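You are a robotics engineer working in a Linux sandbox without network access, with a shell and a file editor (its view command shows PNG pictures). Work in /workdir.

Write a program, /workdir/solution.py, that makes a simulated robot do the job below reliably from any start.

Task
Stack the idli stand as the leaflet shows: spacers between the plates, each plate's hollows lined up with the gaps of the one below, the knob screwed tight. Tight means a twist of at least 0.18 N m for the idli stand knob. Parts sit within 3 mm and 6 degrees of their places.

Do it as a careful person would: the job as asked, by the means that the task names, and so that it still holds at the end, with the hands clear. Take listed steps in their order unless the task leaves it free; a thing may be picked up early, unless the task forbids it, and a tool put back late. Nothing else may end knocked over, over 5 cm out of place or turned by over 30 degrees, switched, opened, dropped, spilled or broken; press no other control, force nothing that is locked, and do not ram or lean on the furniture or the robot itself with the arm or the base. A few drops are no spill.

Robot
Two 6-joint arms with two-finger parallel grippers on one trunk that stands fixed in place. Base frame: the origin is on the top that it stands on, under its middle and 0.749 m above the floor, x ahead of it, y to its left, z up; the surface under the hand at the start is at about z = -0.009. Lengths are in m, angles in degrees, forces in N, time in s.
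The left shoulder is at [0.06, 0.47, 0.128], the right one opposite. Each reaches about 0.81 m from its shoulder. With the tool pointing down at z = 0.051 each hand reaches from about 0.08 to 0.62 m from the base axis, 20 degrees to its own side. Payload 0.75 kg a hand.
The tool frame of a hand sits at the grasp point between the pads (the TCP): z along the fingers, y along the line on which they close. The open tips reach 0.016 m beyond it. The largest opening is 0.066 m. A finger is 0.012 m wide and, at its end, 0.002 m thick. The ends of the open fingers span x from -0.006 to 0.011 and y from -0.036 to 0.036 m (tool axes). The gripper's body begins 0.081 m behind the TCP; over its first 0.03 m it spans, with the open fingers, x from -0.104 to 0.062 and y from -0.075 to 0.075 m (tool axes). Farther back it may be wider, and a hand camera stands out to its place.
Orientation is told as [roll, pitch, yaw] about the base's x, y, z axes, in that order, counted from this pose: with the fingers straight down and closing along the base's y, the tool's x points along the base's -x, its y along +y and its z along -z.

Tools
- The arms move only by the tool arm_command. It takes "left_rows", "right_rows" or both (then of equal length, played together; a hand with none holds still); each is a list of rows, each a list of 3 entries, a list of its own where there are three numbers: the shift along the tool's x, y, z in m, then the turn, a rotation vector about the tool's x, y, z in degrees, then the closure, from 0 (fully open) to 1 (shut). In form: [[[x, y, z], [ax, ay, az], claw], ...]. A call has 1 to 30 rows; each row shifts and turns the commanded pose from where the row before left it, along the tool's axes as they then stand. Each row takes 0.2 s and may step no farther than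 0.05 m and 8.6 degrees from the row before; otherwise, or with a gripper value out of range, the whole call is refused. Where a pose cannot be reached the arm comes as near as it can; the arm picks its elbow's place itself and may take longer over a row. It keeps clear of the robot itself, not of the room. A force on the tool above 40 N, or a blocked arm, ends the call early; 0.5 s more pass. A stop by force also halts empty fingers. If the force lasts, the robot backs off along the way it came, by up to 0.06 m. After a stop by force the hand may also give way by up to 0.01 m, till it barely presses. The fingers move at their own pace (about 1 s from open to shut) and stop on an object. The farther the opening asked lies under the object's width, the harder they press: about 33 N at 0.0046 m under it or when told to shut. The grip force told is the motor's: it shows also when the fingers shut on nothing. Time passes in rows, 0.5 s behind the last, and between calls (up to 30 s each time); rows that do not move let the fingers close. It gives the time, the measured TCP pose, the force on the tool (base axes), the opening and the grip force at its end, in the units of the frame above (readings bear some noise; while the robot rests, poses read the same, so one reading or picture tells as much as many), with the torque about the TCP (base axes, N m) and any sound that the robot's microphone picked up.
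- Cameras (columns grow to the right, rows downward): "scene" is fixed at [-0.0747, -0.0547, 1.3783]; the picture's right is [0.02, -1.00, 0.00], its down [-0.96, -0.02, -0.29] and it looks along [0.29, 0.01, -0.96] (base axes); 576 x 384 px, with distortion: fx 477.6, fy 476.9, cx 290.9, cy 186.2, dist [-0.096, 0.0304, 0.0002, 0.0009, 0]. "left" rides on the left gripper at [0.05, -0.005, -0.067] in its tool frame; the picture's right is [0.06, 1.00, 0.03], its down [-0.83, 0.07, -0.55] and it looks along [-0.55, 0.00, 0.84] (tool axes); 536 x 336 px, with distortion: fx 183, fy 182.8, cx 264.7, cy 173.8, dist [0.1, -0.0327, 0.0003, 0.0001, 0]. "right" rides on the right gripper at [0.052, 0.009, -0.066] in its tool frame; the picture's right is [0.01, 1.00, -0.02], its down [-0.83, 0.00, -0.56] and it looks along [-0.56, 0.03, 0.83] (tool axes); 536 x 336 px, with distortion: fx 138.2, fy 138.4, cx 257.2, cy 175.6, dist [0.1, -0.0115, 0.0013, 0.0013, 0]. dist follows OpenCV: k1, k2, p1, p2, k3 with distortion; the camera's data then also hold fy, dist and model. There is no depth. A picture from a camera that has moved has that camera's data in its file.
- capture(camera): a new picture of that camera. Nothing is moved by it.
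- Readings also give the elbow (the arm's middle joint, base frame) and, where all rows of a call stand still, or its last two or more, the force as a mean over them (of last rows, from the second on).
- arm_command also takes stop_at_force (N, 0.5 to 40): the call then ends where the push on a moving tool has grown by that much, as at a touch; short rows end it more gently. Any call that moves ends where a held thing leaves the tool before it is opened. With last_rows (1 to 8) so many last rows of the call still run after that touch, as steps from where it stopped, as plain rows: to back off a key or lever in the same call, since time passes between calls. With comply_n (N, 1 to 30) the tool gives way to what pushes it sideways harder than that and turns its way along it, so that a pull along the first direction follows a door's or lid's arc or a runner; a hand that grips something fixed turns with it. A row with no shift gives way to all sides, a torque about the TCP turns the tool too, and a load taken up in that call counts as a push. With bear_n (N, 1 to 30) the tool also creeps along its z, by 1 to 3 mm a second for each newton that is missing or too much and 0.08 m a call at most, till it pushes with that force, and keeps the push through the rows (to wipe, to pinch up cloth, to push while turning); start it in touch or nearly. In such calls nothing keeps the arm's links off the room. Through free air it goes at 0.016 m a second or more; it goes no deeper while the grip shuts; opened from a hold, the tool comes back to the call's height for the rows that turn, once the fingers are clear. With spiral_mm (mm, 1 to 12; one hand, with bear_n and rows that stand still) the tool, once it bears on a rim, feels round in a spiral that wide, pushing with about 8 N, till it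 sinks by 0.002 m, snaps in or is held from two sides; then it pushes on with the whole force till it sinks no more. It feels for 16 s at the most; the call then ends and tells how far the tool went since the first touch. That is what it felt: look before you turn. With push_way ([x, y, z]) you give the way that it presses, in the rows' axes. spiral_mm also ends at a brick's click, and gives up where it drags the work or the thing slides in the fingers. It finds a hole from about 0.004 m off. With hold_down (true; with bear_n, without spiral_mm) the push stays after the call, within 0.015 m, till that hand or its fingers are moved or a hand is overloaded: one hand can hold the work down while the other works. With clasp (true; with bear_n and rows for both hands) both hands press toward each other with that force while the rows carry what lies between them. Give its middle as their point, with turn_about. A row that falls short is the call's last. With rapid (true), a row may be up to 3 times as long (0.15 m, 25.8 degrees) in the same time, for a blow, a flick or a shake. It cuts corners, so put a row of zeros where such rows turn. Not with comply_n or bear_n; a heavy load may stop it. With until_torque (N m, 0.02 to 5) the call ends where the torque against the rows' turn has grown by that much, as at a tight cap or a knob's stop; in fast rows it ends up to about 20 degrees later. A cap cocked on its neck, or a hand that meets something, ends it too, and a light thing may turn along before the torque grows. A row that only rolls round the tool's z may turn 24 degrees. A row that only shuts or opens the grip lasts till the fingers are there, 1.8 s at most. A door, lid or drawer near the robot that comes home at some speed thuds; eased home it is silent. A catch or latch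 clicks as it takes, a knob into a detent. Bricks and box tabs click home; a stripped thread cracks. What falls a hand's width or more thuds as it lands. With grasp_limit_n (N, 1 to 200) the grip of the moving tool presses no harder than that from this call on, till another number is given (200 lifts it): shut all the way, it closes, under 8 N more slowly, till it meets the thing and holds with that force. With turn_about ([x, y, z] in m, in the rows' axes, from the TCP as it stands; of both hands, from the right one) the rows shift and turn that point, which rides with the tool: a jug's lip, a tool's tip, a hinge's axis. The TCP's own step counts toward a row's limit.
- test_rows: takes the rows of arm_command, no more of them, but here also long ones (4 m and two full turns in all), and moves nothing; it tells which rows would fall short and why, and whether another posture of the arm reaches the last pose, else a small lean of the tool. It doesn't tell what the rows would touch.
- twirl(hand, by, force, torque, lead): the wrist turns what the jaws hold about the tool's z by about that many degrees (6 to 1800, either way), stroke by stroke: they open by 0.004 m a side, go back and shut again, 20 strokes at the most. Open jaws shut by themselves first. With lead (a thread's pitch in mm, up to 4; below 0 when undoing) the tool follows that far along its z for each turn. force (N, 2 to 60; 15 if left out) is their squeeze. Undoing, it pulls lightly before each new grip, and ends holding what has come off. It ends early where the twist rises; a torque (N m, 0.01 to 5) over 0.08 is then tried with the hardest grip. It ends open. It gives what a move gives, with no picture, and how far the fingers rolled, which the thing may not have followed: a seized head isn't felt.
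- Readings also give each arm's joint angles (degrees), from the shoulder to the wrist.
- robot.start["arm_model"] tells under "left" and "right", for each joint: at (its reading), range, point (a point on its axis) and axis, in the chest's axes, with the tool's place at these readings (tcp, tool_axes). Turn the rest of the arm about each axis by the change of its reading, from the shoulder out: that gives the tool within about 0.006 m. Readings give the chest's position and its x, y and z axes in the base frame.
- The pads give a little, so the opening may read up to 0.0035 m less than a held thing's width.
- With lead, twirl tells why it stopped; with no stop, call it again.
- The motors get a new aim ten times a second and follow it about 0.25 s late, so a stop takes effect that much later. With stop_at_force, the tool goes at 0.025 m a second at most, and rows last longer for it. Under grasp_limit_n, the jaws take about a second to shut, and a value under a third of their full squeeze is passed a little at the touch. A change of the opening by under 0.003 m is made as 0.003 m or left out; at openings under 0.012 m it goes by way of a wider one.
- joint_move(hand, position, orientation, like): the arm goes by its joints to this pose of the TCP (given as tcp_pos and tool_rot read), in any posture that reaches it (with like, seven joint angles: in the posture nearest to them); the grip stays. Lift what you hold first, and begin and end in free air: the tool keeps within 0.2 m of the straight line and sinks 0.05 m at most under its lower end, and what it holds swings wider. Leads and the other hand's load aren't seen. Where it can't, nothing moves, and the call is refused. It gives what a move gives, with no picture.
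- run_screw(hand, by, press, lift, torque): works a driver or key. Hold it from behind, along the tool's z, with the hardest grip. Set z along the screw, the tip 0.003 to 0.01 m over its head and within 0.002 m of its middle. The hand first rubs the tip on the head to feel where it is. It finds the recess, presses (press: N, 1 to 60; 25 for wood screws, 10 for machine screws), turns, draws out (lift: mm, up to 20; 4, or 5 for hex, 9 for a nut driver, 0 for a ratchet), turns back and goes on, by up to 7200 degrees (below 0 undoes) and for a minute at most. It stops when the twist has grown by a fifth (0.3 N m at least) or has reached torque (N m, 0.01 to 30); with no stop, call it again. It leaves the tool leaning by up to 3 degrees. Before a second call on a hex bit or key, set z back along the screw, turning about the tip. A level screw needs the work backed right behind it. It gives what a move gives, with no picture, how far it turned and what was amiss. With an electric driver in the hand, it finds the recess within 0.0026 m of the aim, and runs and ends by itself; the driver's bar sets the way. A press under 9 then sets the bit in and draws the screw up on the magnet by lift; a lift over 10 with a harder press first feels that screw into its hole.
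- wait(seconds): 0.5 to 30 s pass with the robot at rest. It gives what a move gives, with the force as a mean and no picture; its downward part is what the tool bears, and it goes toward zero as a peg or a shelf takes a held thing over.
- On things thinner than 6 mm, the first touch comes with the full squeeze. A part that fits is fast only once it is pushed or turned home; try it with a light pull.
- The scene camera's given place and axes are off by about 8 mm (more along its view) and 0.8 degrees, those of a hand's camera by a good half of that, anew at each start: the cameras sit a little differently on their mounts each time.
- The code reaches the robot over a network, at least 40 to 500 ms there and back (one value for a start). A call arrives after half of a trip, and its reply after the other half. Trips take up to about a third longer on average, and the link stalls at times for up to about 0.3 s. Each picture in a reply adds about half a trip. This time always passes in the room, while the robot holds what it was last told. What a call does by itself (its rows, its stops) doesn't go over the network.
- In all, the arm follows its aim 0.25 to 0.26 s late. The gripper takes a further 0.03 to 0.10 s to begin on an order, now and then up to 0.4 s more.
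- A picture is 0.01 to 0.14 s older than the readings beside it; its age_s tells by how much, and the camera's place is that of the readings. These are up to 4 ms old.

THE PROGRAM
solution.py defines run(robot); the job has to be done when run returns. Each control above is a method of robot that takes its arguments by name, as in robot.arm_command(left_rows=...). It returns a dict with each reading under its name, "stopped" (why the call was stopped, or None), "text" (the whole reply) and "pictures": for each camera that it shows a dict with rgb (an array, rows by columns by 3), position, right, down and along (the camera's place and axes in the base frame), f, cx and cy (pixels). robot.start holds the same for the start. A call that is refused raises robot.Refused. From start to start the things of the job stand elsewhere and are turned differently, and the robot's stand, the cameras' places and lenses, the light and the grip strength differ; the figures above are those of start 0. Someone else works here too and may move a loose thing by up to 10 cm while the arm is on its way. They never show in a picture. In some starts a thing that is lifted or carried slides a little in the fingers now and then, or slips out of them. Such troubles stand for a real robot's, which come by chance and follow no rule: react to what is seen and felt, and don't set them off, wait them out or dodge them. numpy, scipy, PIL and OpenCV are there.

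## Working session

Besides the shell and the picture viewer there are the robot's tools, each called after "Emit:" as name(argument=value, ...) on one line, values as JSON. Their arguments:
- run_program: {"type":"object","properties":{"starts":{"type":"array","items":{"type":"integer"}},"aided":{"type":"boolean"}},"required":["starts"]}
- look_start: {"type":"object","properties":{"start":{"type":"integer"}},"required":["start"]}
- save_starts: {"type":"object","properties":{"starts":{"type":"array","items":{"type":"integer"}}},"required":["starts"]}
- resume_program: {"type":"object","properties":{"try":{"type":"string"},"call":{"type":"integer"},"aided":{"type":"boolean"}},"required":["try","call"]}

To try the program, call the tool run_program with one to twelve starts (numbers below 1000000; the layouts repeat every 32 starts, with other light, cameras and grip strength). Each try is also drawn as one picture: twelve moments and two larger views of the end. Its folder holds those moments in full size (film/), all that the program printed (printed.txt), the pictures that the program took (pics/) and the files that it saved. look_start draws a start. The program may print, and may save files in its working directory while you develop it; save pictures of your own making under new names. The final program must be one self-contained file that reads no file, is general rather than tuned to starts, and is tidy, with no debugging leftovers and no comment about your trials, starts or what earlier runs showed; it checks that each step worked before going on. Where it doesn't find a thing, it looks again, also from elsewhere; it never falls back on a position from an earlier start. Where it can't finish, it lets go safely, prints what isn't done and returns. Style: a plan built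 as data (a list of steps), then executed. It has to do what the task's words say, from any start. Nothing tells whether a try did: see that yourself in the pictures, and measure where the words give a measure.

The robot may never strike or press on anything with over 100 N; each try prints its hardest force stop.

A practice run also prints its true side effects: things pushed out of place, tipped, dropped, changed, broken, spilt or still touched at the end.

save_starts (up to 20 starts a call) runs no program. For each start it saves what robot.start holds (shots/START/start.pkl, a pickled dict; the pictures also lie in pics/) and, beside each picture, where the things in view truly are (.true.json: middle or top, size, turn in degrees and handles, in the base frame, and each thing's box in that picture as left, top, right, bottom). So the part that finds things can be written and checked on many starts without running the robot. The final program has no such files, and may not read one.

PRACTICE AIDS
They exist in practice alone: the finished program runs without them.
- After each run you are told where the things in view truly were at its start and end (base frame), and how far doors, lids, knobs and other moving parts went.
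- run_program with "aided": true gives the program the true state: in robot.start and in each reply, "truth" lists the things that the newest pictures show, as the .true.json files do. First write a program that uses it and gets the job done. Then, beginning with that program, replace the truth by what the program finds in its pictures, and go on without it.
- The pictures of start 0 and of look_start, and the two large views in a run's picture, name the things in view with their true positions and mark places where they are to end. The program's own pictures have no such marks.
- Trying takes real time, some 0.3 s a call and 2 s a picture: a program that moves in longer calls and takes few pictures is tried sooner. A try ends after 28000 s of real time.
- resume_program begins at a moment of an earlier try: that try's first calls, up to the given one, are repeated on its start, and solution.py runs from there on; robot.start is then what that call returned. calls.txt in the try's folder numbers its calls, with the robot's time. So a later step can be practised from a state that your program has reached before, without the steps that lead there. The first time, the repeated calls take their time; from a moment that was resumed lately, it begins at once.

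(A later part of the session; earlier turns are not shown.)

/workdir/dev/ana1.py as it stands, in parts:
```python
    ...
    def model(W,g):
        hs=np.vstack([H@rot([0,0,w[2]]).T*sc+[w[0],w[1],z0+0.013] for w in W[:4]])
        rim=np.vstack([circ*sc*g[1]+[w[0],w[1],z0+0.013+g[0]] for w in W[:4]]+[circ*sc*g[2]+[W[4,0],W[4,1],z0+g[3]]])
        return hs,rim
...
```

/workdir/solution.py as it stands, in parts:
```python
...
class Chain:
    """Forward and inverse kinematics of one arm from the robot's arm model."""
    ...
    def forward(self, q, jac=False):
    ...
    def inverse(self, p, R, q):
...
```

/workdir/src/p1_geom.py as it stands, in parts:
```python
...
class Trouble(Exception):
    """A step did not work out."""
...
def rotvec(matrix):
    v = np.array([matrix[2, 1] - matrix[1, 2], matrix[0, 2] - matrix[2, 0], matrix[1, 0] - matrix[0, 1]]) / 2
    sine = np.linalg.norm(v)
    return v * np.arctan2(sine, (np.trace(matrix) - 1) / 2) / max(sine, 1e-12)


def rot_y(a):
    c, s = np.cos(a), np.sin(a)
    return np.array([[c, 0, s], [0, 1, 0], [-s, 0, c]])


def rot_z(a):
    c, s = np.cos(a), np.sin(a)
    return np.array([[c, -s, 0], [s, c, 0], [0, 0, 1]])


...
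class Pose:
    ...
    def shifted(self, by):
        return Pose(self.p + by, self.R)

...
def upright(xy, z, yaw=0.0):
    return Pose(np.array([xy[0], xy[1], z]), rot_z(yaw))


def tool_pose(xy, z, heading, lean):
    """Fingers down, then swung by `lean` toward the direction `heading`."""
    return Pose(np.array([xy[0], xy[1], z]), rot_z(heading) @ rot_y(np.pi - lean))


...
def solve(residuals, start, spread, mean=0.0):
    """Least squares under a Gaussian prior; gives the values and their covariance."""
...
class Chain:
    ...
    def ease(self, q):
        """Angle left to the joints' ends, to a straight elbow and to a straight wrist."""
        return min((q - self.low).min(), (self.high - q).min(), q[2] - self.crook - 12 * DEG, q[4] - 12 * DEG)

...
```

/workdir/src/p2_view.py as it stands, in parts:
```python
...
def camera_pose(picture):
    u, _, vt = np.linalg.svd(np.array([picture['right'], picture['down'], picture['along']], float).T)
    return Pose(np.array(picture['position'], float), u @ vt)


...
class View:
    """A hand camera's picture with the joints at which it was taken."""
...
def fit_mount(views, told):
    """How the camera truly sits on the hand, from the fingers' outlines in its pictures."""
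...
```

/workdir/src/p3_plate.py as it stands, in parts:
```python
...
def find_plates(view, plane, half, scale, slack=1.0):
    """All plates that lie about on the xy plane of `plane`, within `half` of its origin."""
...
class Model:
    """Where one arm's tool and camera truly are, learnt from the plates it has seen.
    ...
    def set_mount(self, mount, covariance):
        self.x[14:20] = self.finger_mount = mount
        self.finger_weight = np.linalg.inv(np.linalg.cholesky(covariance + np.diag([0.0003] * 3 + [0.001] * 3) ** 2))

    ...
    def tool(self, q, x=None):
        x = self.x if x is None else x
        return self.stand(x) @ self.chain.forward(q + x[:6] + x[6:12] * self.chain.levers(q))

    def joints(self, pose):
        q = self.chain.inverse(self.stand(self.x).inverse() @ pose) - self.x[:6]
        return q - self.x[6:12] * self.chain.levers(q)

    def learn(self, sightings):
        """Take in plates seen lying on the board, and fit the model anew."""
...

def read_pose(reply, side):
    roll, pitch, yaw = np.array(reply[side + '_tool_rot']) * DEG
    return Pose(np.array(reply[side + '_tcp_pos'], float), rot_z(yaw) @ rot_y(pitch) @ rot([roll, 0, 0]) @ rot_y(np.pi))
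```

View /workdir/v/m.png

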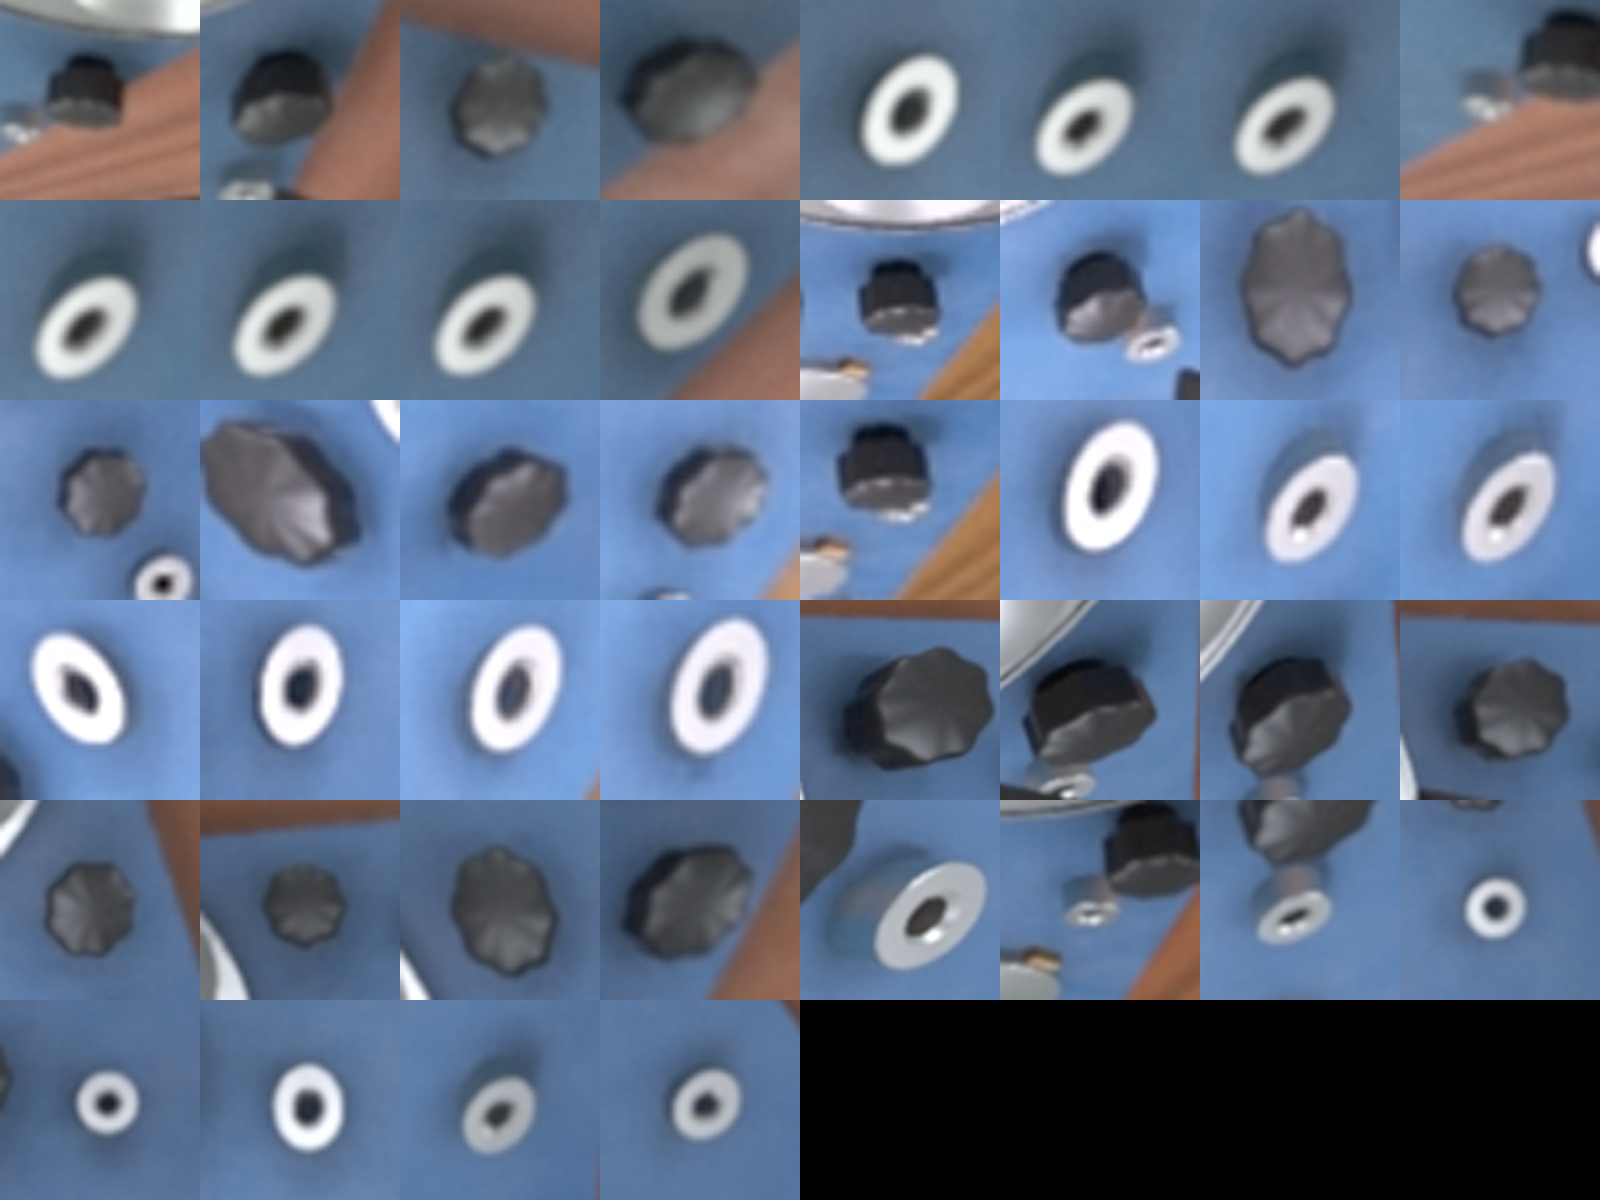

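```bash
cd /workdir && python - <<'EOF'
s=open('src/p3_plate.py').read()
i=s.index('def read_pose')
open('src/p3_plate.py','w').write(s[:i])
EOF
cat > src/p5_arm.py <<'EOF'
# ---------------------------------------------------------------- arms

def read_pose(reply, side):
    roll, pitch, yaw = np.array(reply[side + '_tool_rot']) * DEG
    return Pose(np.array(reply[side + '_tcp_pos'], float), rot_z(yaw) @ rot_y(pitch) @ rot([roll, 0, 0]) @ rot_y(np.pi))


class Arm:
    """Moves one arm to true poses, leading each joint by what its friction takes."""

    def __init__(self, robot, side):
        start = robot.start
        self.robot, self.side = robot, side
        self.chain = Chain(start['arm_model'][side], np.array(start['chest position']))
        self.aim = read_pose(start, side)
        self.model = Model(self.chain, self.aim.inverse() @ camera_pose(start['pictures'][side]))
        self.leads = np.array([[-0.27, -0.85, -0.67, -0.15, -0.15, -0.35], [0.27, 0.28, 0.33, 0.15, 0.1, 0.35]]) * DEG
        self.claw = 0.0
        self.note(start)

    pose = property(lambda self: self.model.tool(self.q))

    def note(self, reply):
        self.reply = reply
        self.q = self.chain.inverse(read_pose(reply, self.side))
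        self.opening = reply[self.side + '_opening']

    def look(self):
        return View(self.robot.capture(camera=self.side)['pictures'][self.side], self.model, self.opening)

    def send(self, aims, **options):
        for first in range(0, len(aims), 30):
            rows = []
            for aim in aims[first:first + 30]:
                step, self.aim = self.aim.inverse() @ aim, aim
                rows.append([step.p.tolist(), (rotvec(step.R) / DEG).tolist(), self.claw])
            self.note(self.robot.arm_command(**{self.side + '_rows': rows}, **options))
            if self.reply['stopped']:
                self.aim = read_pose(self.reply, self.side)
                raise Trouble('the %s arm stopped: %s' % (self.side, self.reply['stopped']))

    def open(self, width):
        self.claw = float(np.clip(1 - width / FULL_OPENING, 0, 1))
        self.send([self.aim])

    def line(self, a, b, step):
        """Poses from a to b on which the wrist moves straight and the hand turns evenly."""
        back = np.array([0, 0, -self.chain.hand])
        turn = rotvec(a.R.T @ b.R)
        n = int(max(np.linalg.norm(b.p - a.p) / step, np.linalg.norm(turn) / (5 * DEG))) + 1
        frames = [Pose(a(back) + s * (b(back) - a(back)), a.R @ rot(s * turn)) for s in np.arange(1, n + 1) / n]
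        return [Pose(frame(-back), frame.R) for frame in frames]

    def drive(self, path, free=True):
        """Take the joints through `path`; in free air, learn from how far they trail."""
        last, command, aims = self.q, self.chain.inverse(self.aim), []
        run = np.zeros(6)
        for q in path:
            if self.chain.ease(q) < -6 * DEG:
                raise Trouble('the %s arm cannot reach its aim' % self.side)
            moving = np.abs(q - last) > 0.025 * DEG
            run = np.where(moving, q - last + run * (run * (q - last) > 0), run)
            command = np.where(moving, q + np.where(run > 0, self.leads[1], self.leads[0]), command)
            last = np.where(moving, q, last)
            aims.append(self.chain.forward(command))
        self.send(aims)
        if free:
            for j in np.flatnonzero((np.abs(run) > 0.1 * DEG) & (np.abs(self.q - last) < 0.7 * np.abs(run))):
                way = int(run[j] > 0)
                self.leads[way, j] += 0.5 * np.clip(last[j] - self.q[j], -0.3 * DEG, 0.3 * DEG)

    def go(self, *poses, step=0.025, free=True):
        path = [self.pose]
        for pose in poses:
            path += self.line(path[-1], pose, step)
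        self.drive([self.model.joints(pose) for pose in path[1:]], free)

    def settle(self, point, target, tolerance):
        """Bring a point that rides with the tool onto `target`, by the three big joints."""
        for _ in range(6):
            miss = target - self.pose(point)
            if np.linalg.norm(miss * [1, 1, 0.6]) < tolerance:
                return
            nudges = np.eye(6)[:3] * 1e-4
            effects = np.array([self.model.tool(self.q + nudge)(point) - self.pose(point) for nudge in nudges])
            self.drive([self.q + np.linalg.solve(effects.T, miss) @ nudges])


EOF
cat > dev/hook.py <<'EOF'


# ---- development hook
import pickle as _pickle, time as _time, traceback as _tb
np.set_printoptions(precision=4, suppress=True, linewidth=220)
_LOG = []
_run = run
_look, _note = Arm.look, Arm.note
def _hlook(self):
    r = self.robot.capture(camera=self.side)
    import inspect
    _LOG.append(dict(kind='pic', side=self.side, pic=r['pictures'][self.side], truth=r.get('truth'), opening=self.opening, x=self.model.x.copy(), t=self.reply['t'],
                     by='/'.join(f.function for f in inspect.stack(0)[1:5][::-1])))
    if VERBOSE: print('   [pic %d]' % (sum(e['kind'] == 'pic' for e in _LOG) - 1))
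    return View(r['pictures'][self.side], self.model, self.opening)
def _hnote(self, r):
    _note(self, r)
    _LOG.append(dict(kind='move', side=self.side, r={k: v for k, v in r.items() if k != 'pictures'}, aim=(self.aim.p, self.aim.R), x=self.model.x.copy()))
    if VERBOSE > 1 or r.get('stopped'):
        print('     ', self.side[0], 't', r['t'], (self.pose.p * 1000).round(1), 'trail', ((self.chain.inverse(self.aim) - self.q) / DEG).round(2), 'F', r[self.side + '_wrist_force'], 'op', self.opening, r[self.side + '_gripper_force'], r.get('stopped') or '', [l for l in r.get('text', '').split('\n') if 'sound' in l.lower() or 'heard' in l.lower()] or '')
Arm.look, Arm.note = _hlook, _hnote
def run(robot):
    try:
        _run(robot)
    except Exception:
        print(_tb.format_exc())
    finally:
        _pickle.dump(dict(log=_LOG, start=dict(robot.start)), open('log.pkl', 'wb'))
EOF
cat > dev/e5.py <<'EOF'
VERBOSE = 2
def truth_of(robot, name):
    return [t for t in robot.start['truth'] if t['name'] == name]
def run(robot):
    L, A = Arm(robot, 'left'), Arm(robot, 'right')
    M = A.model
    L.go(L.pose.shifted(0.05 * UP), tool_pose([0.3, 0.45], 0.27, 0, 0))
    plates = sorted(truth_of(robot, 'idli plate'), key=lambda t: t['centre'][1])
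    spacers = sorted(truth_of(robot, 'steel spacer'), key=lambda t: t['centre'][1])
    foot = truth_of(robot, 'idli stand foot')[0]; knob = truth_of(robot, 'idli stand knob')[0]
    print(foot, knob, plates[0], spacers[0])
    sh = A.chain.shoulder
    bearing = lambda p: np.arctan2(p[1] - sh[1], p[0] - sh[0])
    A.go(A.pose.shifted(0.04 * UP), tool_pose([0.35, -0.3], 0.26, 0.5, 0))
    v = [A.look()]; A.open(0.025); v.append(A.look()); A.open(0.066)
    M.set_mount(*fit_mount(v, M.told_mount))
    def see(slack=1):
        v = A.look()
        S = find_plates(v, upright(v.tool.p, M.floor + SHEET_H * M.scale), 0.25, M.scale, slack)
        M.learn(S); print('plates', len(S), M.rms, M.floor, M.scale)
        return S
    see(4)
    c = np.array(plates[0]['centre'])
    for z, h, l in ((0.15, 0.9, 0), (0.09, -0.5, 0), (0.07, 0.9, 25 * DEG)):
        A.go(tool_pose(c, z, bearing(c) + h, l)); see(3)
    c = np.array(plates[1]['centre'])
    A.go(tool_pose(c, 0.08, bearing(c), 25 * DEG)); see(2)
    f = np.array(foot['centre']); H = bearing(f); LEAN = 32 * DEG
    A.go(tool_pose(c, 0.24, H, LEAN), tool_pose(f, 0.24, H, LEAN)); see(2)
    P = np.array([t['place'][:2] for t in M.tracks]); Wt = np.array([len(t['seen']) for t in M.tracks]) ** 2
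    Q = np.array([min((t['centre'][:2] for t in plates), key=lambda c: gap(c, p)) for p in P])
    p, q = P @ [1, 1j], Q @ [1, 1j]; pm, qm = np.average(p, weights=Wt), np.average(q, weights=Wt)
    r = (Wt * (p - pm) * np.conj(q - qm)).sum(); r /= abs(r)
    print('map', np.abs(pm + r * (q - qm) - p) * 1000, np.angle(r) / DEG)
    def mp(c):
        z = pm + r * (c[0] + 1j * c[1] - qm); return np.array([z.real, z.imag])
    rod = mp(f); top = M.floor + ROD_H * M.scale
    G = np.array([PAD_X, 0, 0.011])
    def at(xy, z, h, l):
        T = tool_pose(xy, z, h, l); return T.shifted(-T.R @ G)
    side = np.array([-np.sin(H), np.cos(H)])
    for d in (-0.04, 0.04, 0):
        A.go(at(rod + d * side, top + 0.02, H, LEAN)); A.look()
    def show(name):
        print('TRUTH', [(np.round(np.array(t['centre']) * 1000, 1).tolist(), t.get('yaw'), t.get('tilt')) for t in _LOG[-1]['truth'] if t['name'] in (name, 'idli stand foot') and gap(t['centre'], A.pose.p) < 0.05])
    seat = M.floor + SEAT_H * M.scale
    for t, gh, hh in ((plates[1], 0.0205, PLATE_H), (spacers[0], 0.0085, SPACER_H), (plates[0], 0.0205, PLATE_H)):
        c = mp(t['centre']); h = bearing(c) + (0.7 if gap(c, sh) < 0.3 else -0.4 if t is spacers[0] else 0.3)
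        z = M.floor + gh * M.scale
        A.claw = 0.35
        A.go(at(c, 0.24, h, LEAN), at(c, z + 0.06, h, LEAN)); A.look()
        A.go(at(c, z + 0.02, h, LEAN), step=0.01); A.settle(G, np.r_[c, z + 0.02], 0.001); A.look()
        A.go(at(c, z, h, LEAN), step=0.005); A.settle(G, np.r_[c, z], 0.0008); A.look(); show(t['name'])
        A.open(0); A.look(); show(t['name'])
        A.go(at(c, z + 0.04, h, LEAN), step=0.01); A.look(); show(t['name'])
        A.go(at(c, 0.24, h, LEAN), at(rod, 0.24, H, LEAN)); A.look(); show(t['name'])
        z0 = top + gh + 0.005
        A.go(at(rod, z0, H, LEAN), step=0.008); print('settle'); A.settle(G, np.r_[rod, z0], 0.0006); A.look(); show(t['name'])
        print('rod', rod, 'top', top, 'seat', seat + gh)
        for z in [z0 - 0.012, z0 - 0.03] + list(np.linspace(z0 - 0.06, seat + gh + 0.003, 4)):
            A.go(at(rod, z, H, LEAN), step=0.005, free=False); A.look(); show(t['name'])
            lag = A.pose(G)[2] - z; print('lag', lag)
            if lag > 0.005: print('BLOCKED'); return
        A.open(0.04); A.look(); show(t['name'])
        A.go(at(rod, 0.24, H, LEAN), step=0.015); A.look()
        seat += hh * M.scale
EOF
cat > dev/build.sh <<'EOF'
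#!/bin/sh
# build.sh [experiment] : concatenates the parts (and the hook)
cd /workdir
if [ "$1" = final ]; then cat src/p*.py > solution.py
elif [ -f "dev/$1.py" ]; then cat src/p*.py dev/$1.py dev/hook.py > solution.py
else (cat src/p*.py; echo "VERBOSE = ${1:-1}"; cat dev/hook.py dev/trace.py) > solution.py; fi
python -m pyflakes solution.py 2>/dev/null || python -m py_compile solution.py; wc -l solution.py
EOF
chmod +x dev/build.sh; dev/build.sh e5
```

```text
703 solution.py
```

Emit:
run_program(starts=[9,14], aided=true)

```text
start 9: the program ran to its end; ended at 161 s after 149 calls; force stops 0; side effects: none; picture: runs/008_start9/film.png
truly, at the start (base frame, m): idli plate middle [0.297, 0.212, 0.016], turned 47.0 degrees; steel spacer middle [0.248, 0.069, 0.011], turned 38.0 degrees; idli plate middle [0.416, -0.247, 0.016], turned 15.0 degrees; steel spacer middle [0.238, 0.013, 0.011], turned -21.0 degrees; idli plate middle [0.42, 0.066, 0.016], turned -2.0 degrees; steel spacer middle [0.233, -0.217, 0.011], turned 81.0 degrees; idli plate middle [0.259, -0.405, 0.016], turned 139.0 degrees; idli stand knob middle [0.247, -0.264, 0.017], turned -161.0 degrees; idli stand foot middle [0.304, -0.093, 0.096], turned -92.0 degrees; blue work board middle [0.344, -0.095, 0.001], turned -92.0 degrees; idli stand leaflet middle [0.619, -0.104, 0.127], turned -92.0 degrees; steel liner middle [0.611, -0.449, 0.026], turned -92.0 degrees
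truly, at the end (base frame, m): idli plate middle [0.297, 0.212, 0.016], turned 47.0 degrees; steel spacer middle [0.248, 0.069, 0.011], turned 38.0 degrees; idli plate middle [0.304, -0.097, 0.046], turned 24.0 degrees; steel spacer middle [0.238, 0.013, 0.011], turned -21.0 degrees; idli plate middle [0.42, 0.066, 0.016], turned -2.0 degrees; idli plate middle [0.304, -0.096, 0.084], turned 139.0 degrees; idli stand foot middle [0.304, -0.096, 0.096], turned -92.0 degrees; blue work board middle [0.344, -0.095, 0.001], turned -92.0 degrees; idli stand leaflet middle [0.619, -0.104, 0.127], turned -92.0 degrees
 0.9] op 0.0218 22.8  
      r t 144.7 [302.2 -96.4 227.1] trail [-0.38 -0.71 -0.45  0.75 -0.42 -0.34] F [-1.6, -1.2, -4.3] op 0.0218 23.2  
      r t 145.7 [300.2 -96.9 223.5] trail [ 0.42 -0.66  0.01  0.23 -0.26 -0.18] F [3.7, 6.0, 0.9] op 0.0218 22.8  
      r t 146.6 [302.2 -97.1 224.6] trail [-0.16 -0.71 -0.9   0.11 -0.06  0.21] F [-1.6, -1.2, -3.8] op 0.0218 22.8  
   [pic 47]
TRUTH [([306.0, -93.0, 46.0], 24.0, 0), ([305.0, -95.0, 202.0], 139.0, 1), ([305.0, -93.0, 96.0], -92.0, 0)]
rod [ 0.3031 -0.094 ] top 0.19024678737580172 seat 0.09299503463603506
      r t 147.8 [302.3 -97.9 213.9] trail [ 0.36 -0.05  0.09  0.48  0.13 -0.18] F [1.8, 2.0, 1.7] op 0.0218 23.5  
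   [pic 48]
TRUTH [([306.0, -94.0, 46.0], 24.0, 0), ([305.0, -95.0, 191.0], 139.0, 0), ([305.0, -94.0, 96.0], -92.0, 0)]
lag -0.0007918828143423096
      r t 149.4 [301.4 -97.6 197.9] trail [ 0.12  0.17  0.16  0.95  0.04 -0.38] F [1.3, 0.2, 1.9] op 0.0218 22.8  
   [pic 49]
TRUTH [([305.0, -94.0, 46.0], 24.0, 0), ([304.0, -95.0, 175.0], 139.0, 0), ([305.0, -94.0, 96.0], -92.0, 0)]
lag 0.0012805468854739377
      r t 151.6 [301.4 -98.3 169. ] trail [-0.4   0.29  0.27  0.66 -0.3  -0.5 ] F [0.4, 2.2, 1.8] op 0.0218 22.6  
   [pic 50]
TRUTH [([304.0, -96.0, 46.0], 24.0, 0), ([304.0, -96.0, 146.0], 139.0, 0), ([304.0, -95.0, 96.0], -92.0, 0)]
lag 0.002345296446135764
      r t 153.5 [301.8 -98.5 149.3] trail [-0.26  0.31  0.29  0.49 -0.35 -0.18] F [1.4, 1.6, 1.4] op 0.0218 22.8  
   [pic 51]
TRUTH [([304.0, -96.0, 46.0], 24.0, 0), ([304.0, -96.0, 127.0], 139.0, 0), ([304.0, -95.0, 96.0], -92.0, 0)]
lag 0.002552338744077759
      r t 155.3 [302.4 -98.6 128.3] trail [-0.34  0.11  0.38  1.29 -0.46 -1.04] F [0.5, 1.6, 2.5] op 0.0218 22.8  
   [pic 52]
TRUTH [([304.0, -97.0, 46.0], 24.0, 0), ([305.0, -96.0, 106.0], 139.0, 0), ([304.0, -96.0, 96.0], -92.0, 0)]
lag 0.0014446163295042391
      r t 157.2 [301.7 -99.  108.4] trail [-0.37  0.33  0.05  1.2  -0.15 -1.  ] F [-0.2, 1.4, 0.6] op 0.0218 22.8  
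   [pic 53]
TRUTH [([304.0, -97.0, 46.0], 24.0, 0), ([304.0, -96.0, 86.0], 139.0, 0), ([304.0, -96.0, 96.0], -92.0, 0)]
lag 0.0015258949619194467
      r t 158.4 [301.7 -99.1 107.5] trail [-0.39  0.28 -0.14  1.37  0.18 -1.26] F [-0.9, 1.4, 2.4] op 0.0398 0.1  
   [pic 54]
TRUTH [([304.0, -97.0, 46.0], 24.0, 0), ([304.0, -96.0, 84.0], 139.0, 0), ([304.0, -96.0, 96.0], -92.0, 0)]
      r t 161.2 [298.2 -96.5 249. ] trail [-0.32 -0.3  -1.47  0.78  0.6  -0.92] F [-0.5, 0.0, -3.4] op 0.0398 0.0  
   [pic 55]

start 14: the program ran to its end; ended at 0 s after 0 calls; force stops 0; side effects: none; picture: runs/008_start14/film.png
truly, at the start (base frame, m): idli plate middle [0.297, 0.161, 0.014], turned -94.0 degrees; steel spacer middle [0.266, 0.039, 0.009], turned 154.0 degrees; idli plate middle [0.409, -0.26, 0.014], turned 165.0 degrees; steel spacer middle [0.241, -0.037, 0.009], turned 26.0 degrees; idli plate middle [0.415, 0.028, 0.014], turned 115.0 degrees; steel spacer middle [0.261, -0.257, 0.009], turned -159.0 degrees; idli plate middle [0.304, -0.412, 0.014], turned 171.0 degrees; idli stand knob middle [0.25, -0.309, 0.014], turned 156.0 degrees; idli stand foot middle [0.313, -0.131, 0.091], turned -87.0 degrees; blue work board middle [0.352, -0.128, -0.001], turned -87.0 degrees; idli stand leaflet middle [0.626, -0.113, 0.123], turned -87.0 degrees
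truly, at the end (base frame, m): idli plate middle [0.297, 0.161, 0.014], turned -94.0 degrees; steel spacer middle [0.266, 0.039, 0.009], turned 154.0 degrees; idli plate middle [0.409, -0.26, 0.014], turned 165.0 degrees; steel spacer middle [0.241, -0.037, 0.009], turned 26.0 degrees; idli plate middle [0.415, 0.028, 0.014], turned 115.0 degrees; steel spacer middle [0.261, -0.257, 0.009], turned -159.0 degrees; idli plate middle [0.304, -0.412, 0.014], turned 171.0 degrees; idli stand knob middle [0.25, -0.309, 0.014], turned 156.0 degrees; idli stand foot middle [0.313, -0.131, 0.091], turned -87.0 degrees; blue work board middle [0.352, -0.128, -0.001], turned -87.0 degrees; idli stand leaflet middle [0.626, -0.113, 0.123], turned -87.0 degrees
      l t 0.0 [287.3  12.2 214.5] trail [0. 0. 0. 0. 0. 0.] F [-1.1, 0.5, -0.5] op 0.0659 0.0  
      r t 0.0 [ 319.6 -271.1  293.8] trail [0. 0. 0. 0. 0. 0.] F [-0.1, -0.9, 0.5] op 0.0659 0.1  
Traceback (most recent call last):
  File "solution.py", line 699, in run
    _run(robot)
    ~~~~^^^^^^^
  File "solution.py", line 616, in run
    L.go(L.pose.shifted(0.05 * UP), tool_pose([0.3, 0.45], 0.27, 0, 0))
    ~~~~^^^^^^^^^^^^^^^^^^^^^^^^^^^^^^^^^^^^^^^^^^^^^^^^^^^^^^^^^^^^^^^
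  File "solution.py", line 597, in go
    self.drive([self.model.joints(pose) for pose in path[1:]], free)
    ~~~~~~~~~~^^^^^^^^^^^^^^^^^^^^^^^^^^^^^^^^^^^^^^^^^^^^^^^^^^^^^^
  File "solution.py", line 581, in drive
    raise Trouble('the %s arm cannot reach its aim' % self.side)
<run_path>.Trouble: the left arm cannot reach its aim
```

```bash
cd /workdir && cat runs/008_start9/printed.txt | cut -c1-190 | sed -n '1,135p'
```

```text
      l t 0.0 [342.7  78.7 217.5] trail [0. 0. 0. 0. 0. 0.] F [0.0, 0.4, 1.0] op 0.0661 0.0  
      r t 0.0 [ 317.3 -273.3  292.9] trail [0. 0. 0. 0. 0. 0.] F [1.0, -0.2, 0.1] op 0.0661 0.2  
      l t 4.2 [298.1 451.  271.1] trail [-0.81 -0.03 -0.12  0.91  0.45 -0.49] F [4.5, -0.7, 2.9] op 0.0661 0.2  
{'name': 'idli stand foot', 'centre': [0.304, -0.093, 0.096], 'size': [0.119, 0.119, 0.184], 'yaw': -92.0, 'tilt': 0, 'foot_top_z': [0.004, 0.188]} {'name': 'idli stand knob', 'centre': [0.2
      r t 6.4 [ 349.8 -299.4  258. ] trail [-0.31  0.25 -0.02  0.05  0.17 -0.45] F [0.5, 0.7, 2.7] op 0.0661 0.0  
   [pic 0]
      r t 7.9 [ 349.9 -298.9  257.2] trail [-0.31  0.14 -0.04 -0.06  0.22 -0.36] F [-0.9, 0.0, -0.2] op 0.0249 0.0  
   [pic 1]
      r t 9.5 [ 350.  -298.7  256.5] trail [-0.33  0.04 -0.08 -0.06  0.24 -0.38] F [-1.9, -0.1, 0.6] op 0.0658 0.0  
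   [pic 2]
plates 2 0.25324028852298575 0.010035850390746434 1.005662191130331
      r t 12.5 [ 260.  -404.4  151.8] trail [ 0.23 -0.52  0.28 -0.5   0.22  0.19] F [3.4, 2.1, 1.1] op 0.0658 0.2  
   [pic 3]
plates 2 0.3410262764375658 0.005451180127854515 1.0298839903079646
      r t 17.1 [ 258.7 -403.5   90.8] trail [ 0.05  0.21  0.45 -0.37 -0.18  0.46] F [1.2, -0.9, 2.7] op 0.0658 0.0  
   [pic 4]
plates 1 0.382505784195181 0.006290682698597887 1.0287708518345737
      r t 21.7 [ 259.6 -402.4   72. ] trail [-0.36 -0.27  0.25 -0.69  0.14  0.06] F [4.0, 1.9, 1.4] op 0.0658 0.1  
   [pic 5]
plates 1 0.5212094070858118 0.006797861243460488 1.028852903720631
      r t 24.7 [ 416.1 -247.5   80.8] trail [ 0.32  0.4  -0.72 -0.62  0.12  0.69] F [-3.3, -2.9, 0.5] op 0.0658 0.0  
   [pic 6]
plates 1 0.6047222534561252 0.005728264024971009 1.030603079313034
      r t 28.9 [305.  -94.8 239. ] trail [ 0.22  0.47 -1.04  0.27  0.27  0.33] F [-1.8, -4.6, -2.6] op 0.0658 0.0  
   [pic 7]
plates 1 0.589922721693544 0.00567967931609741 1.0311011623447168
map [0.2785 0.0969 1.142 ] -0.2924993305572028
      r t 30.4 [ 335.4 -120.8  219.5] trail [-0.18  0.41  0.11  0.49 -0.28 -0.34] F [-0.2, 0.6, 2.8] op 0.0658 0.0  
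   [pic 8]
      r t 32.1 [268.9 -75.  219.3] trail [ 0.23  0.1  -0.76  0.13  0.03  0.3 ] F [-2.2, -5.3, -1.5] op 0.0658 0.1  
   [pic 9]
      r t 33.5 [301.6 -95.8 218.8] trail [-0.42 -0.96  0.33  0.65 -0.19 -0.7 ] F [3.7, 5.4, 0.4] op 0.0658 0.0  
   [pic 10]
      r t 37.3 [ 414.1 -250.4   98.1] trail [-0.06 -0.02  0.54 -0.66 -0.15  0.5 ] F [0.3, 1.8, 3.0] op 0.0428 0.0  
   [pic 11]
      r t 39.1 [ 412.8 -251.3   58.5] trail [ 0.32  0.13  0.63  0.48 -0.46 -0.41] F [-0.6, -0.8, 1.3] op 0.0428 0.0  
   [pic 12]
      r t 40.9 [ 412.2 -250.3   38.8] trail [ 0.2   0.22  0.61  0.29 -0.44 -0.38] F [0.3, 0.4, 3.1] op 0.0428 0.0  
      r t 41.8 [ 412.1 -249.7   38.4] trail [-0.3   0.2   0.56 -0.37 -0.35  0.09] F [-1.4, 0.0, 4.1] op 0.0428 0.0  
      r t 42.6 [ 412.3 -249.7   38.4] trail [-0.34  0.21  0.55 -1.   -0.12  0.47] F [0.9, 1.3, 5.7] op 0.0428 0.2  
      r t 43.5 [ 412.1 -249.6   38.1] trail [-0.36  0.2   0.59 -1.52  0.03  1.15] F [0.9, 2.2, 6.6] op 0.0426 0.0  
      r t 44.3 [ 412.5 -250.2   38.4] trail [-0.3  -0.73  0.81 -1.03 -0.11  0.82] F [4.3, 2.7, 0.4] op 0.0428 0.1  
      r t 45.1 [ 412.4 -250.6   38.4] trail [-0.37 -0.68  0.69 -0.49 -0.09  0.11] F [3.1, 2.7, -1.5] op 0.0428 0.2  
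   [pic 13]
TRUTH [([416.0, -248.0, 16.0], 15.0, 0)]
      r t 46.5 [ 412.6 -250.7   38.5] trail [-0.26 -0.67  0.6  -1.4  -0.02  1.33] F [4.2, 3.2, 1.2] op 0.0221 23.0  
   [pic 14]
TRUTH [([416.0, -248.0, 16.0], 15.0, 0)]
      r t 48.3 [ 412.9 -249.8   76.3] trail [ 0.23 -1.07 -0.75 -0.86  0.39  0.81] F [1.2, -1.2, -5.5] op 0.0221 22.6  
   [pic 15]
TRUTH [([416.0, -247.0, 54.0], 15.0, 0)]
      r t 52.2 [302.6 -96.6 250.1] trail [ 0.37 -0.16 -0.42 -0.23 -0.1   0.76] F [-2.8, -5.5, -4.3] op 0.0221 22.9  
   [pic 16]
TRUTH [([306.0, -93.0, 227.0], 23.0, 1), ([304.0, -93.0, 96.0], -92.0, 0)]
      r t 53.6 [302.8 -98.3 222.6] trail [ 0.42 -0.18  0.2   0.24 -0.19  0.53] F [0.9, -1.2, 0.2] op 0.0221 22.6  
settle
      r t 54.5 [303.3 -96.8 224.7] trail [ 0.56 -1.17 -0.58  0.21 -0.06  0.44] F [0.7, -1.3, -4.2] op 0.0221 23.2  
      r t 55.3 [301.7 -98.  222.4] trail [ 0.37 -0.98 -0.12  0.47  0.28  0.11] F [5.0, 5.9, 0.9] op 0.0221 22.8  
      r t 56.1 [300.5 -96.6 224.9] trail [ 0.45 -1.21 -0.39 -0.1  -0.2   0.37] F [-0.6, -0.6, -4.1] op 0.0221 23.0  
      r t 57.0 [302.3 -96.7 226.6] trail [-0.17 -0.97 -0.51 -0.01  0.02  0.36] F [-0.4, 1.0, -3.3] op 0.0221 23.4  
      r t 57.8 [302.5 -98.  225.1] trail [ 0.45 -1.13  0.49  0.32 -0.25  0.07] F [4.5, 4.6, 0.0] op 0.0221 22.7  
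      r t 58.6 [300.5 -96.7 224.9] trail [ 0.19 -1.03 -0.67  0.49 -0.21  0.06] F [1.8, 0.2, -3.5] op 0.0221 23.1  
   [pic 17]
TRUTH [([303.0, -93.0, 202.0], 23.0, 1), ([304.0, -93.0, 96.0], -92.0, 0)]
rod [ 0.3031 -0.094 ] top 0.19024678737580172 seat 0.05401941069940476
      r t 60.1 [300.7 -97.4 214. ] trail [-0.46  0.16  0.19  0.86 -0.16 -0.63] F [0.8, 2.0, 1.6] op 0.0221 22.9  
   [pic 18]
TRUTH [([304.0, -94.0, 191.0], 23.0, 0), ([304.0, -93.0, 96.0], -92.0, 0)]
lag -0.0006808844344118603
      r t 61.7 [301.  -97.  194.7] trail [-0.44 -0.04  0.21  0.86 -0.09 -0.62] F [-0.1, 0.6, 1.2] op 0.0221 22.7  
   [pic 19]
TRUTH [([304.0, -94.0, 172.0], 23.0, 1), ([304.0, -93.0, 96.0], -92.0, 0)]
lag -0.001942913626679199
      r t 63.7 [300.8 -97.4 166.4] trail [-0.42  0.14  0.29  0.87 -0.26 -0.63] F [-0.5, 1.3, 2.4] op 0.0221 22.3  
   [pic 20]
TRUTH [([304.0, -94.0, 143.0], 23.0, 0), ([304.0, -93.0, 96.0], -92.0, 0)]
lag -0.00026289604466120386
      r t 66.0 [301.1 -97.8 133.2] trail [-0.29  0.14  0.23  0.68 -0.2  -0.28] F [-1.3, 1.5, 2.5] op 0.0221 22.9  
   [pic 21]
TRUTH [([304.0, -95.0, 111.0], 23.0, 0), ([304.0, -94.0, 96.0], -92.0, 0)]
lag -0.00054846272607606
      r t 68.2 [301.3 -98.1 101.8] trail [-0.19  0.2   0.61  0.52 -0.95  0.12] F [-0.3, 0.8, 2.2] op 0.0221 22.9  
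   [pic 22]
TRUTH [([304.0, -95.0, 79.0], 23.0, 0), ([304.0, -94.0, 96.0], -92.0, 0)]
lag 0.00093509680957575
      r t 70.4 [302.4 -97.2  68.2] trail [-0.06 -0.01  0.68 -0.09 -0.63  0.09] F [-1.0, 0.2, 2.6] op 0.0221 23.0  
   [pic 23]
TRUTH [([305.0, -94.0, 46.0], 23.0, 0), ([304.0, -94.0, 96.0], -92.0, 0)]
lag 0.0002891247234123595
      r t 72.5 [302.6 -96.9  68.4] trail [-0.03 -0.02  0.69 -0.29 -0.53  0.39] F [1.2, 1.7, 0.5] op 0.04 0.0  
   [pic 24]
TRUTH [([305.0, -94.0, 46.0], 23.0, 0), ([304.0, -94.0, 96.0], -92.0, 0)]
      r t 76.0 [300.6 -97.9 251.3] trail [ 0.23 -0.87 -0.39  0.35 -0.27  0.44] F [-0.2, -0.7, -3.7] op 0.04 0.0  
   [pic 25]
      r t 79.4 [ 231.1 -220.5   88.6] trail [-0.14  0.44  0.63  0.45 -0.88 -0.2 ] F [0.9, 0.1, 2.0] op 0.0431 0.2  
   [pic 26]
      r t 81.3 [ 230.1 -219.4   46.1] trail [-0.02  0.22  0.52  0.76 -0.39 -0.6 ] F [-0.3, 0.4, 3.2] op 0.0431 0.0  
      r t 82.2 [ 229.3 -220.    45.1] trail [ 0.52  0.19  0.53  0.49 -0.27 -0.11] F [-0.2, 0.7, 0.9] op 0.0431 0.0  
   [pic 27]
      r t 83.8 [ 229.1 -219.9   25.8] trail [ 0.11  0.23  0.55  0.37 -0.8  -0.11] F [0.6, 0.1, 2.3] op 0.0431 0.0  
   [pic 28]
TRUTH [([233.0, -217.0, 11.0], 81.0, 0)]
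      r t 85.6 [ 228.1 -219.    25.4] trail [ 0.19  0.27  0.37  0.71 -0.14 -0.15] F [0.3, 1.6, 2.4] op 0.0213 22.6  
   [pic 29]
TRUTH [([232.0, -216.0, 11.0], 79.0, 0)]
      r t 87.2 [ 229.1 -217.9   67.7] trail [ 0.27 -0.57 -0.4   0.51  0.39 -0.14] F [-0.3, 0.2, -3.9] op 0.0213 23.1  
   [pic 30]
TRUTH [([233.0, -215.0, 53.0], 79.0, 0)]
      r t 90.9 [301.1 -99.2 248.4] trail [ 0.04  0.43 -1.03  0.19  0.3   0.17] F [-4.3, -4.8, -3.1] op 0.0213 22.3  
   [pic 31]
TRUTH [([305.0, -94.0, 233.0], 102.0, 0), ([304.0, -94.0, 96.0], -92.0, 0)]
      r t 92.7 [301.8 -97.6 210.8] trail [ 0.52  0.22 -0.05 -0.23  0.02  0.6 ] F [0.2, 0.5, 2.3] op 0.0213 22.5  
settle
      r t 93.6 [301.5 -97.9 212.3] trail [ 0.32 -0.9  -0.72 -0.14 -0.11  0.59] F [0.1, 0.5, -4.2] op 0.0213 22.7  
      r t 94.4 [302.9 -96.6 215.5] trail [ 0.37 -0.77 -0.66  0.08  0.38  0.51] F [3.1, 3.9, -0.5] op 0.0213 22.6  
      r t 95.2 [301.8 -99.9 211.3] trail [ 0.47 -0.79 -0.08  0.33  0.24  0.36] F [4.6, 4.8, 1.9] op 0.0213 23.1  
      r t 96.1 [300.7 -99.1 211.2] trail [ 0.33  0.34 -1.19  0.5   0.27  0.05] F [-1.9, -5.0, -2.2] op 0.0213 23.4  
      r t 96.9 [300.2 -97.1 211.5] trail [ 0.16  0.07 -0.82  0.69  0.18 -0.29] F [-2.5, -5.8, -1.4] op 0.0213 22.6  
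      r t 97.7 [299.5 -96.2 213.8] trail [-0.18 -0.94 -0.62  0.31 -0.13 -0.39] F [-0.5, 0.8, -4.4] op 0.0213 23.2  
   [pic 32]
TRUTH [([303.0, -92.0, 199.0], 102.0, 0), ([304.0, -94.0, 96.0], -92.0, 0)]
rod [ 0.3031 -0.094 ] top 0.19024678737580172 seat 0.06707516894438137
      r t 99.2 [301.1 -97.2 200.2] trail [-0.05  0.2   0.05  0.24 -0.12 -0.32] F [-0.7, 0.5, 2.8] op 0.0213 23.1  
   [pic 33]
TRUTH [([304.0, -93.0, 185.0], 102.0, 0), ([304.0, -94.0, 96.0], -92.0, 0)]
lag -0.002436515895282959
      r t 100.8 [300.6 -97.1 182.2] trail [-0.08  0.16  0.11  0.17 -0.25 -0.38] F [-1.2, -0.1, 3.5] op 0.0213 22.9  
   [pic 34]
TRUTH [([304.0, -93.0, 167.0], 102.0, 0), ([304.0, -94.0, 96.0], -92.0, 0)]
lag -0.0025032638213855207
      r t 102.8 [302.3 -97.4 152.5] trail [-0.03  0.03  0.35  0.61 -0.36 -0.21] F [-0.5, -0.2, 3.3] op 0.0213 22.8  
   [pic 35]
TRUTH [([306.0, -93.0, 137.0], 102.0, 1), ([305.0, -94.0, 96.0], -92.0, 0)]
lag -0.002149819361912192
      r t 104.7 [302.7 -97.7 129.7] trail [ 0.03  0.18  0.48  0.87 -0.55 -0.32] F [1.3, -0.4, 2.3] op 0.0213 22.8  
```

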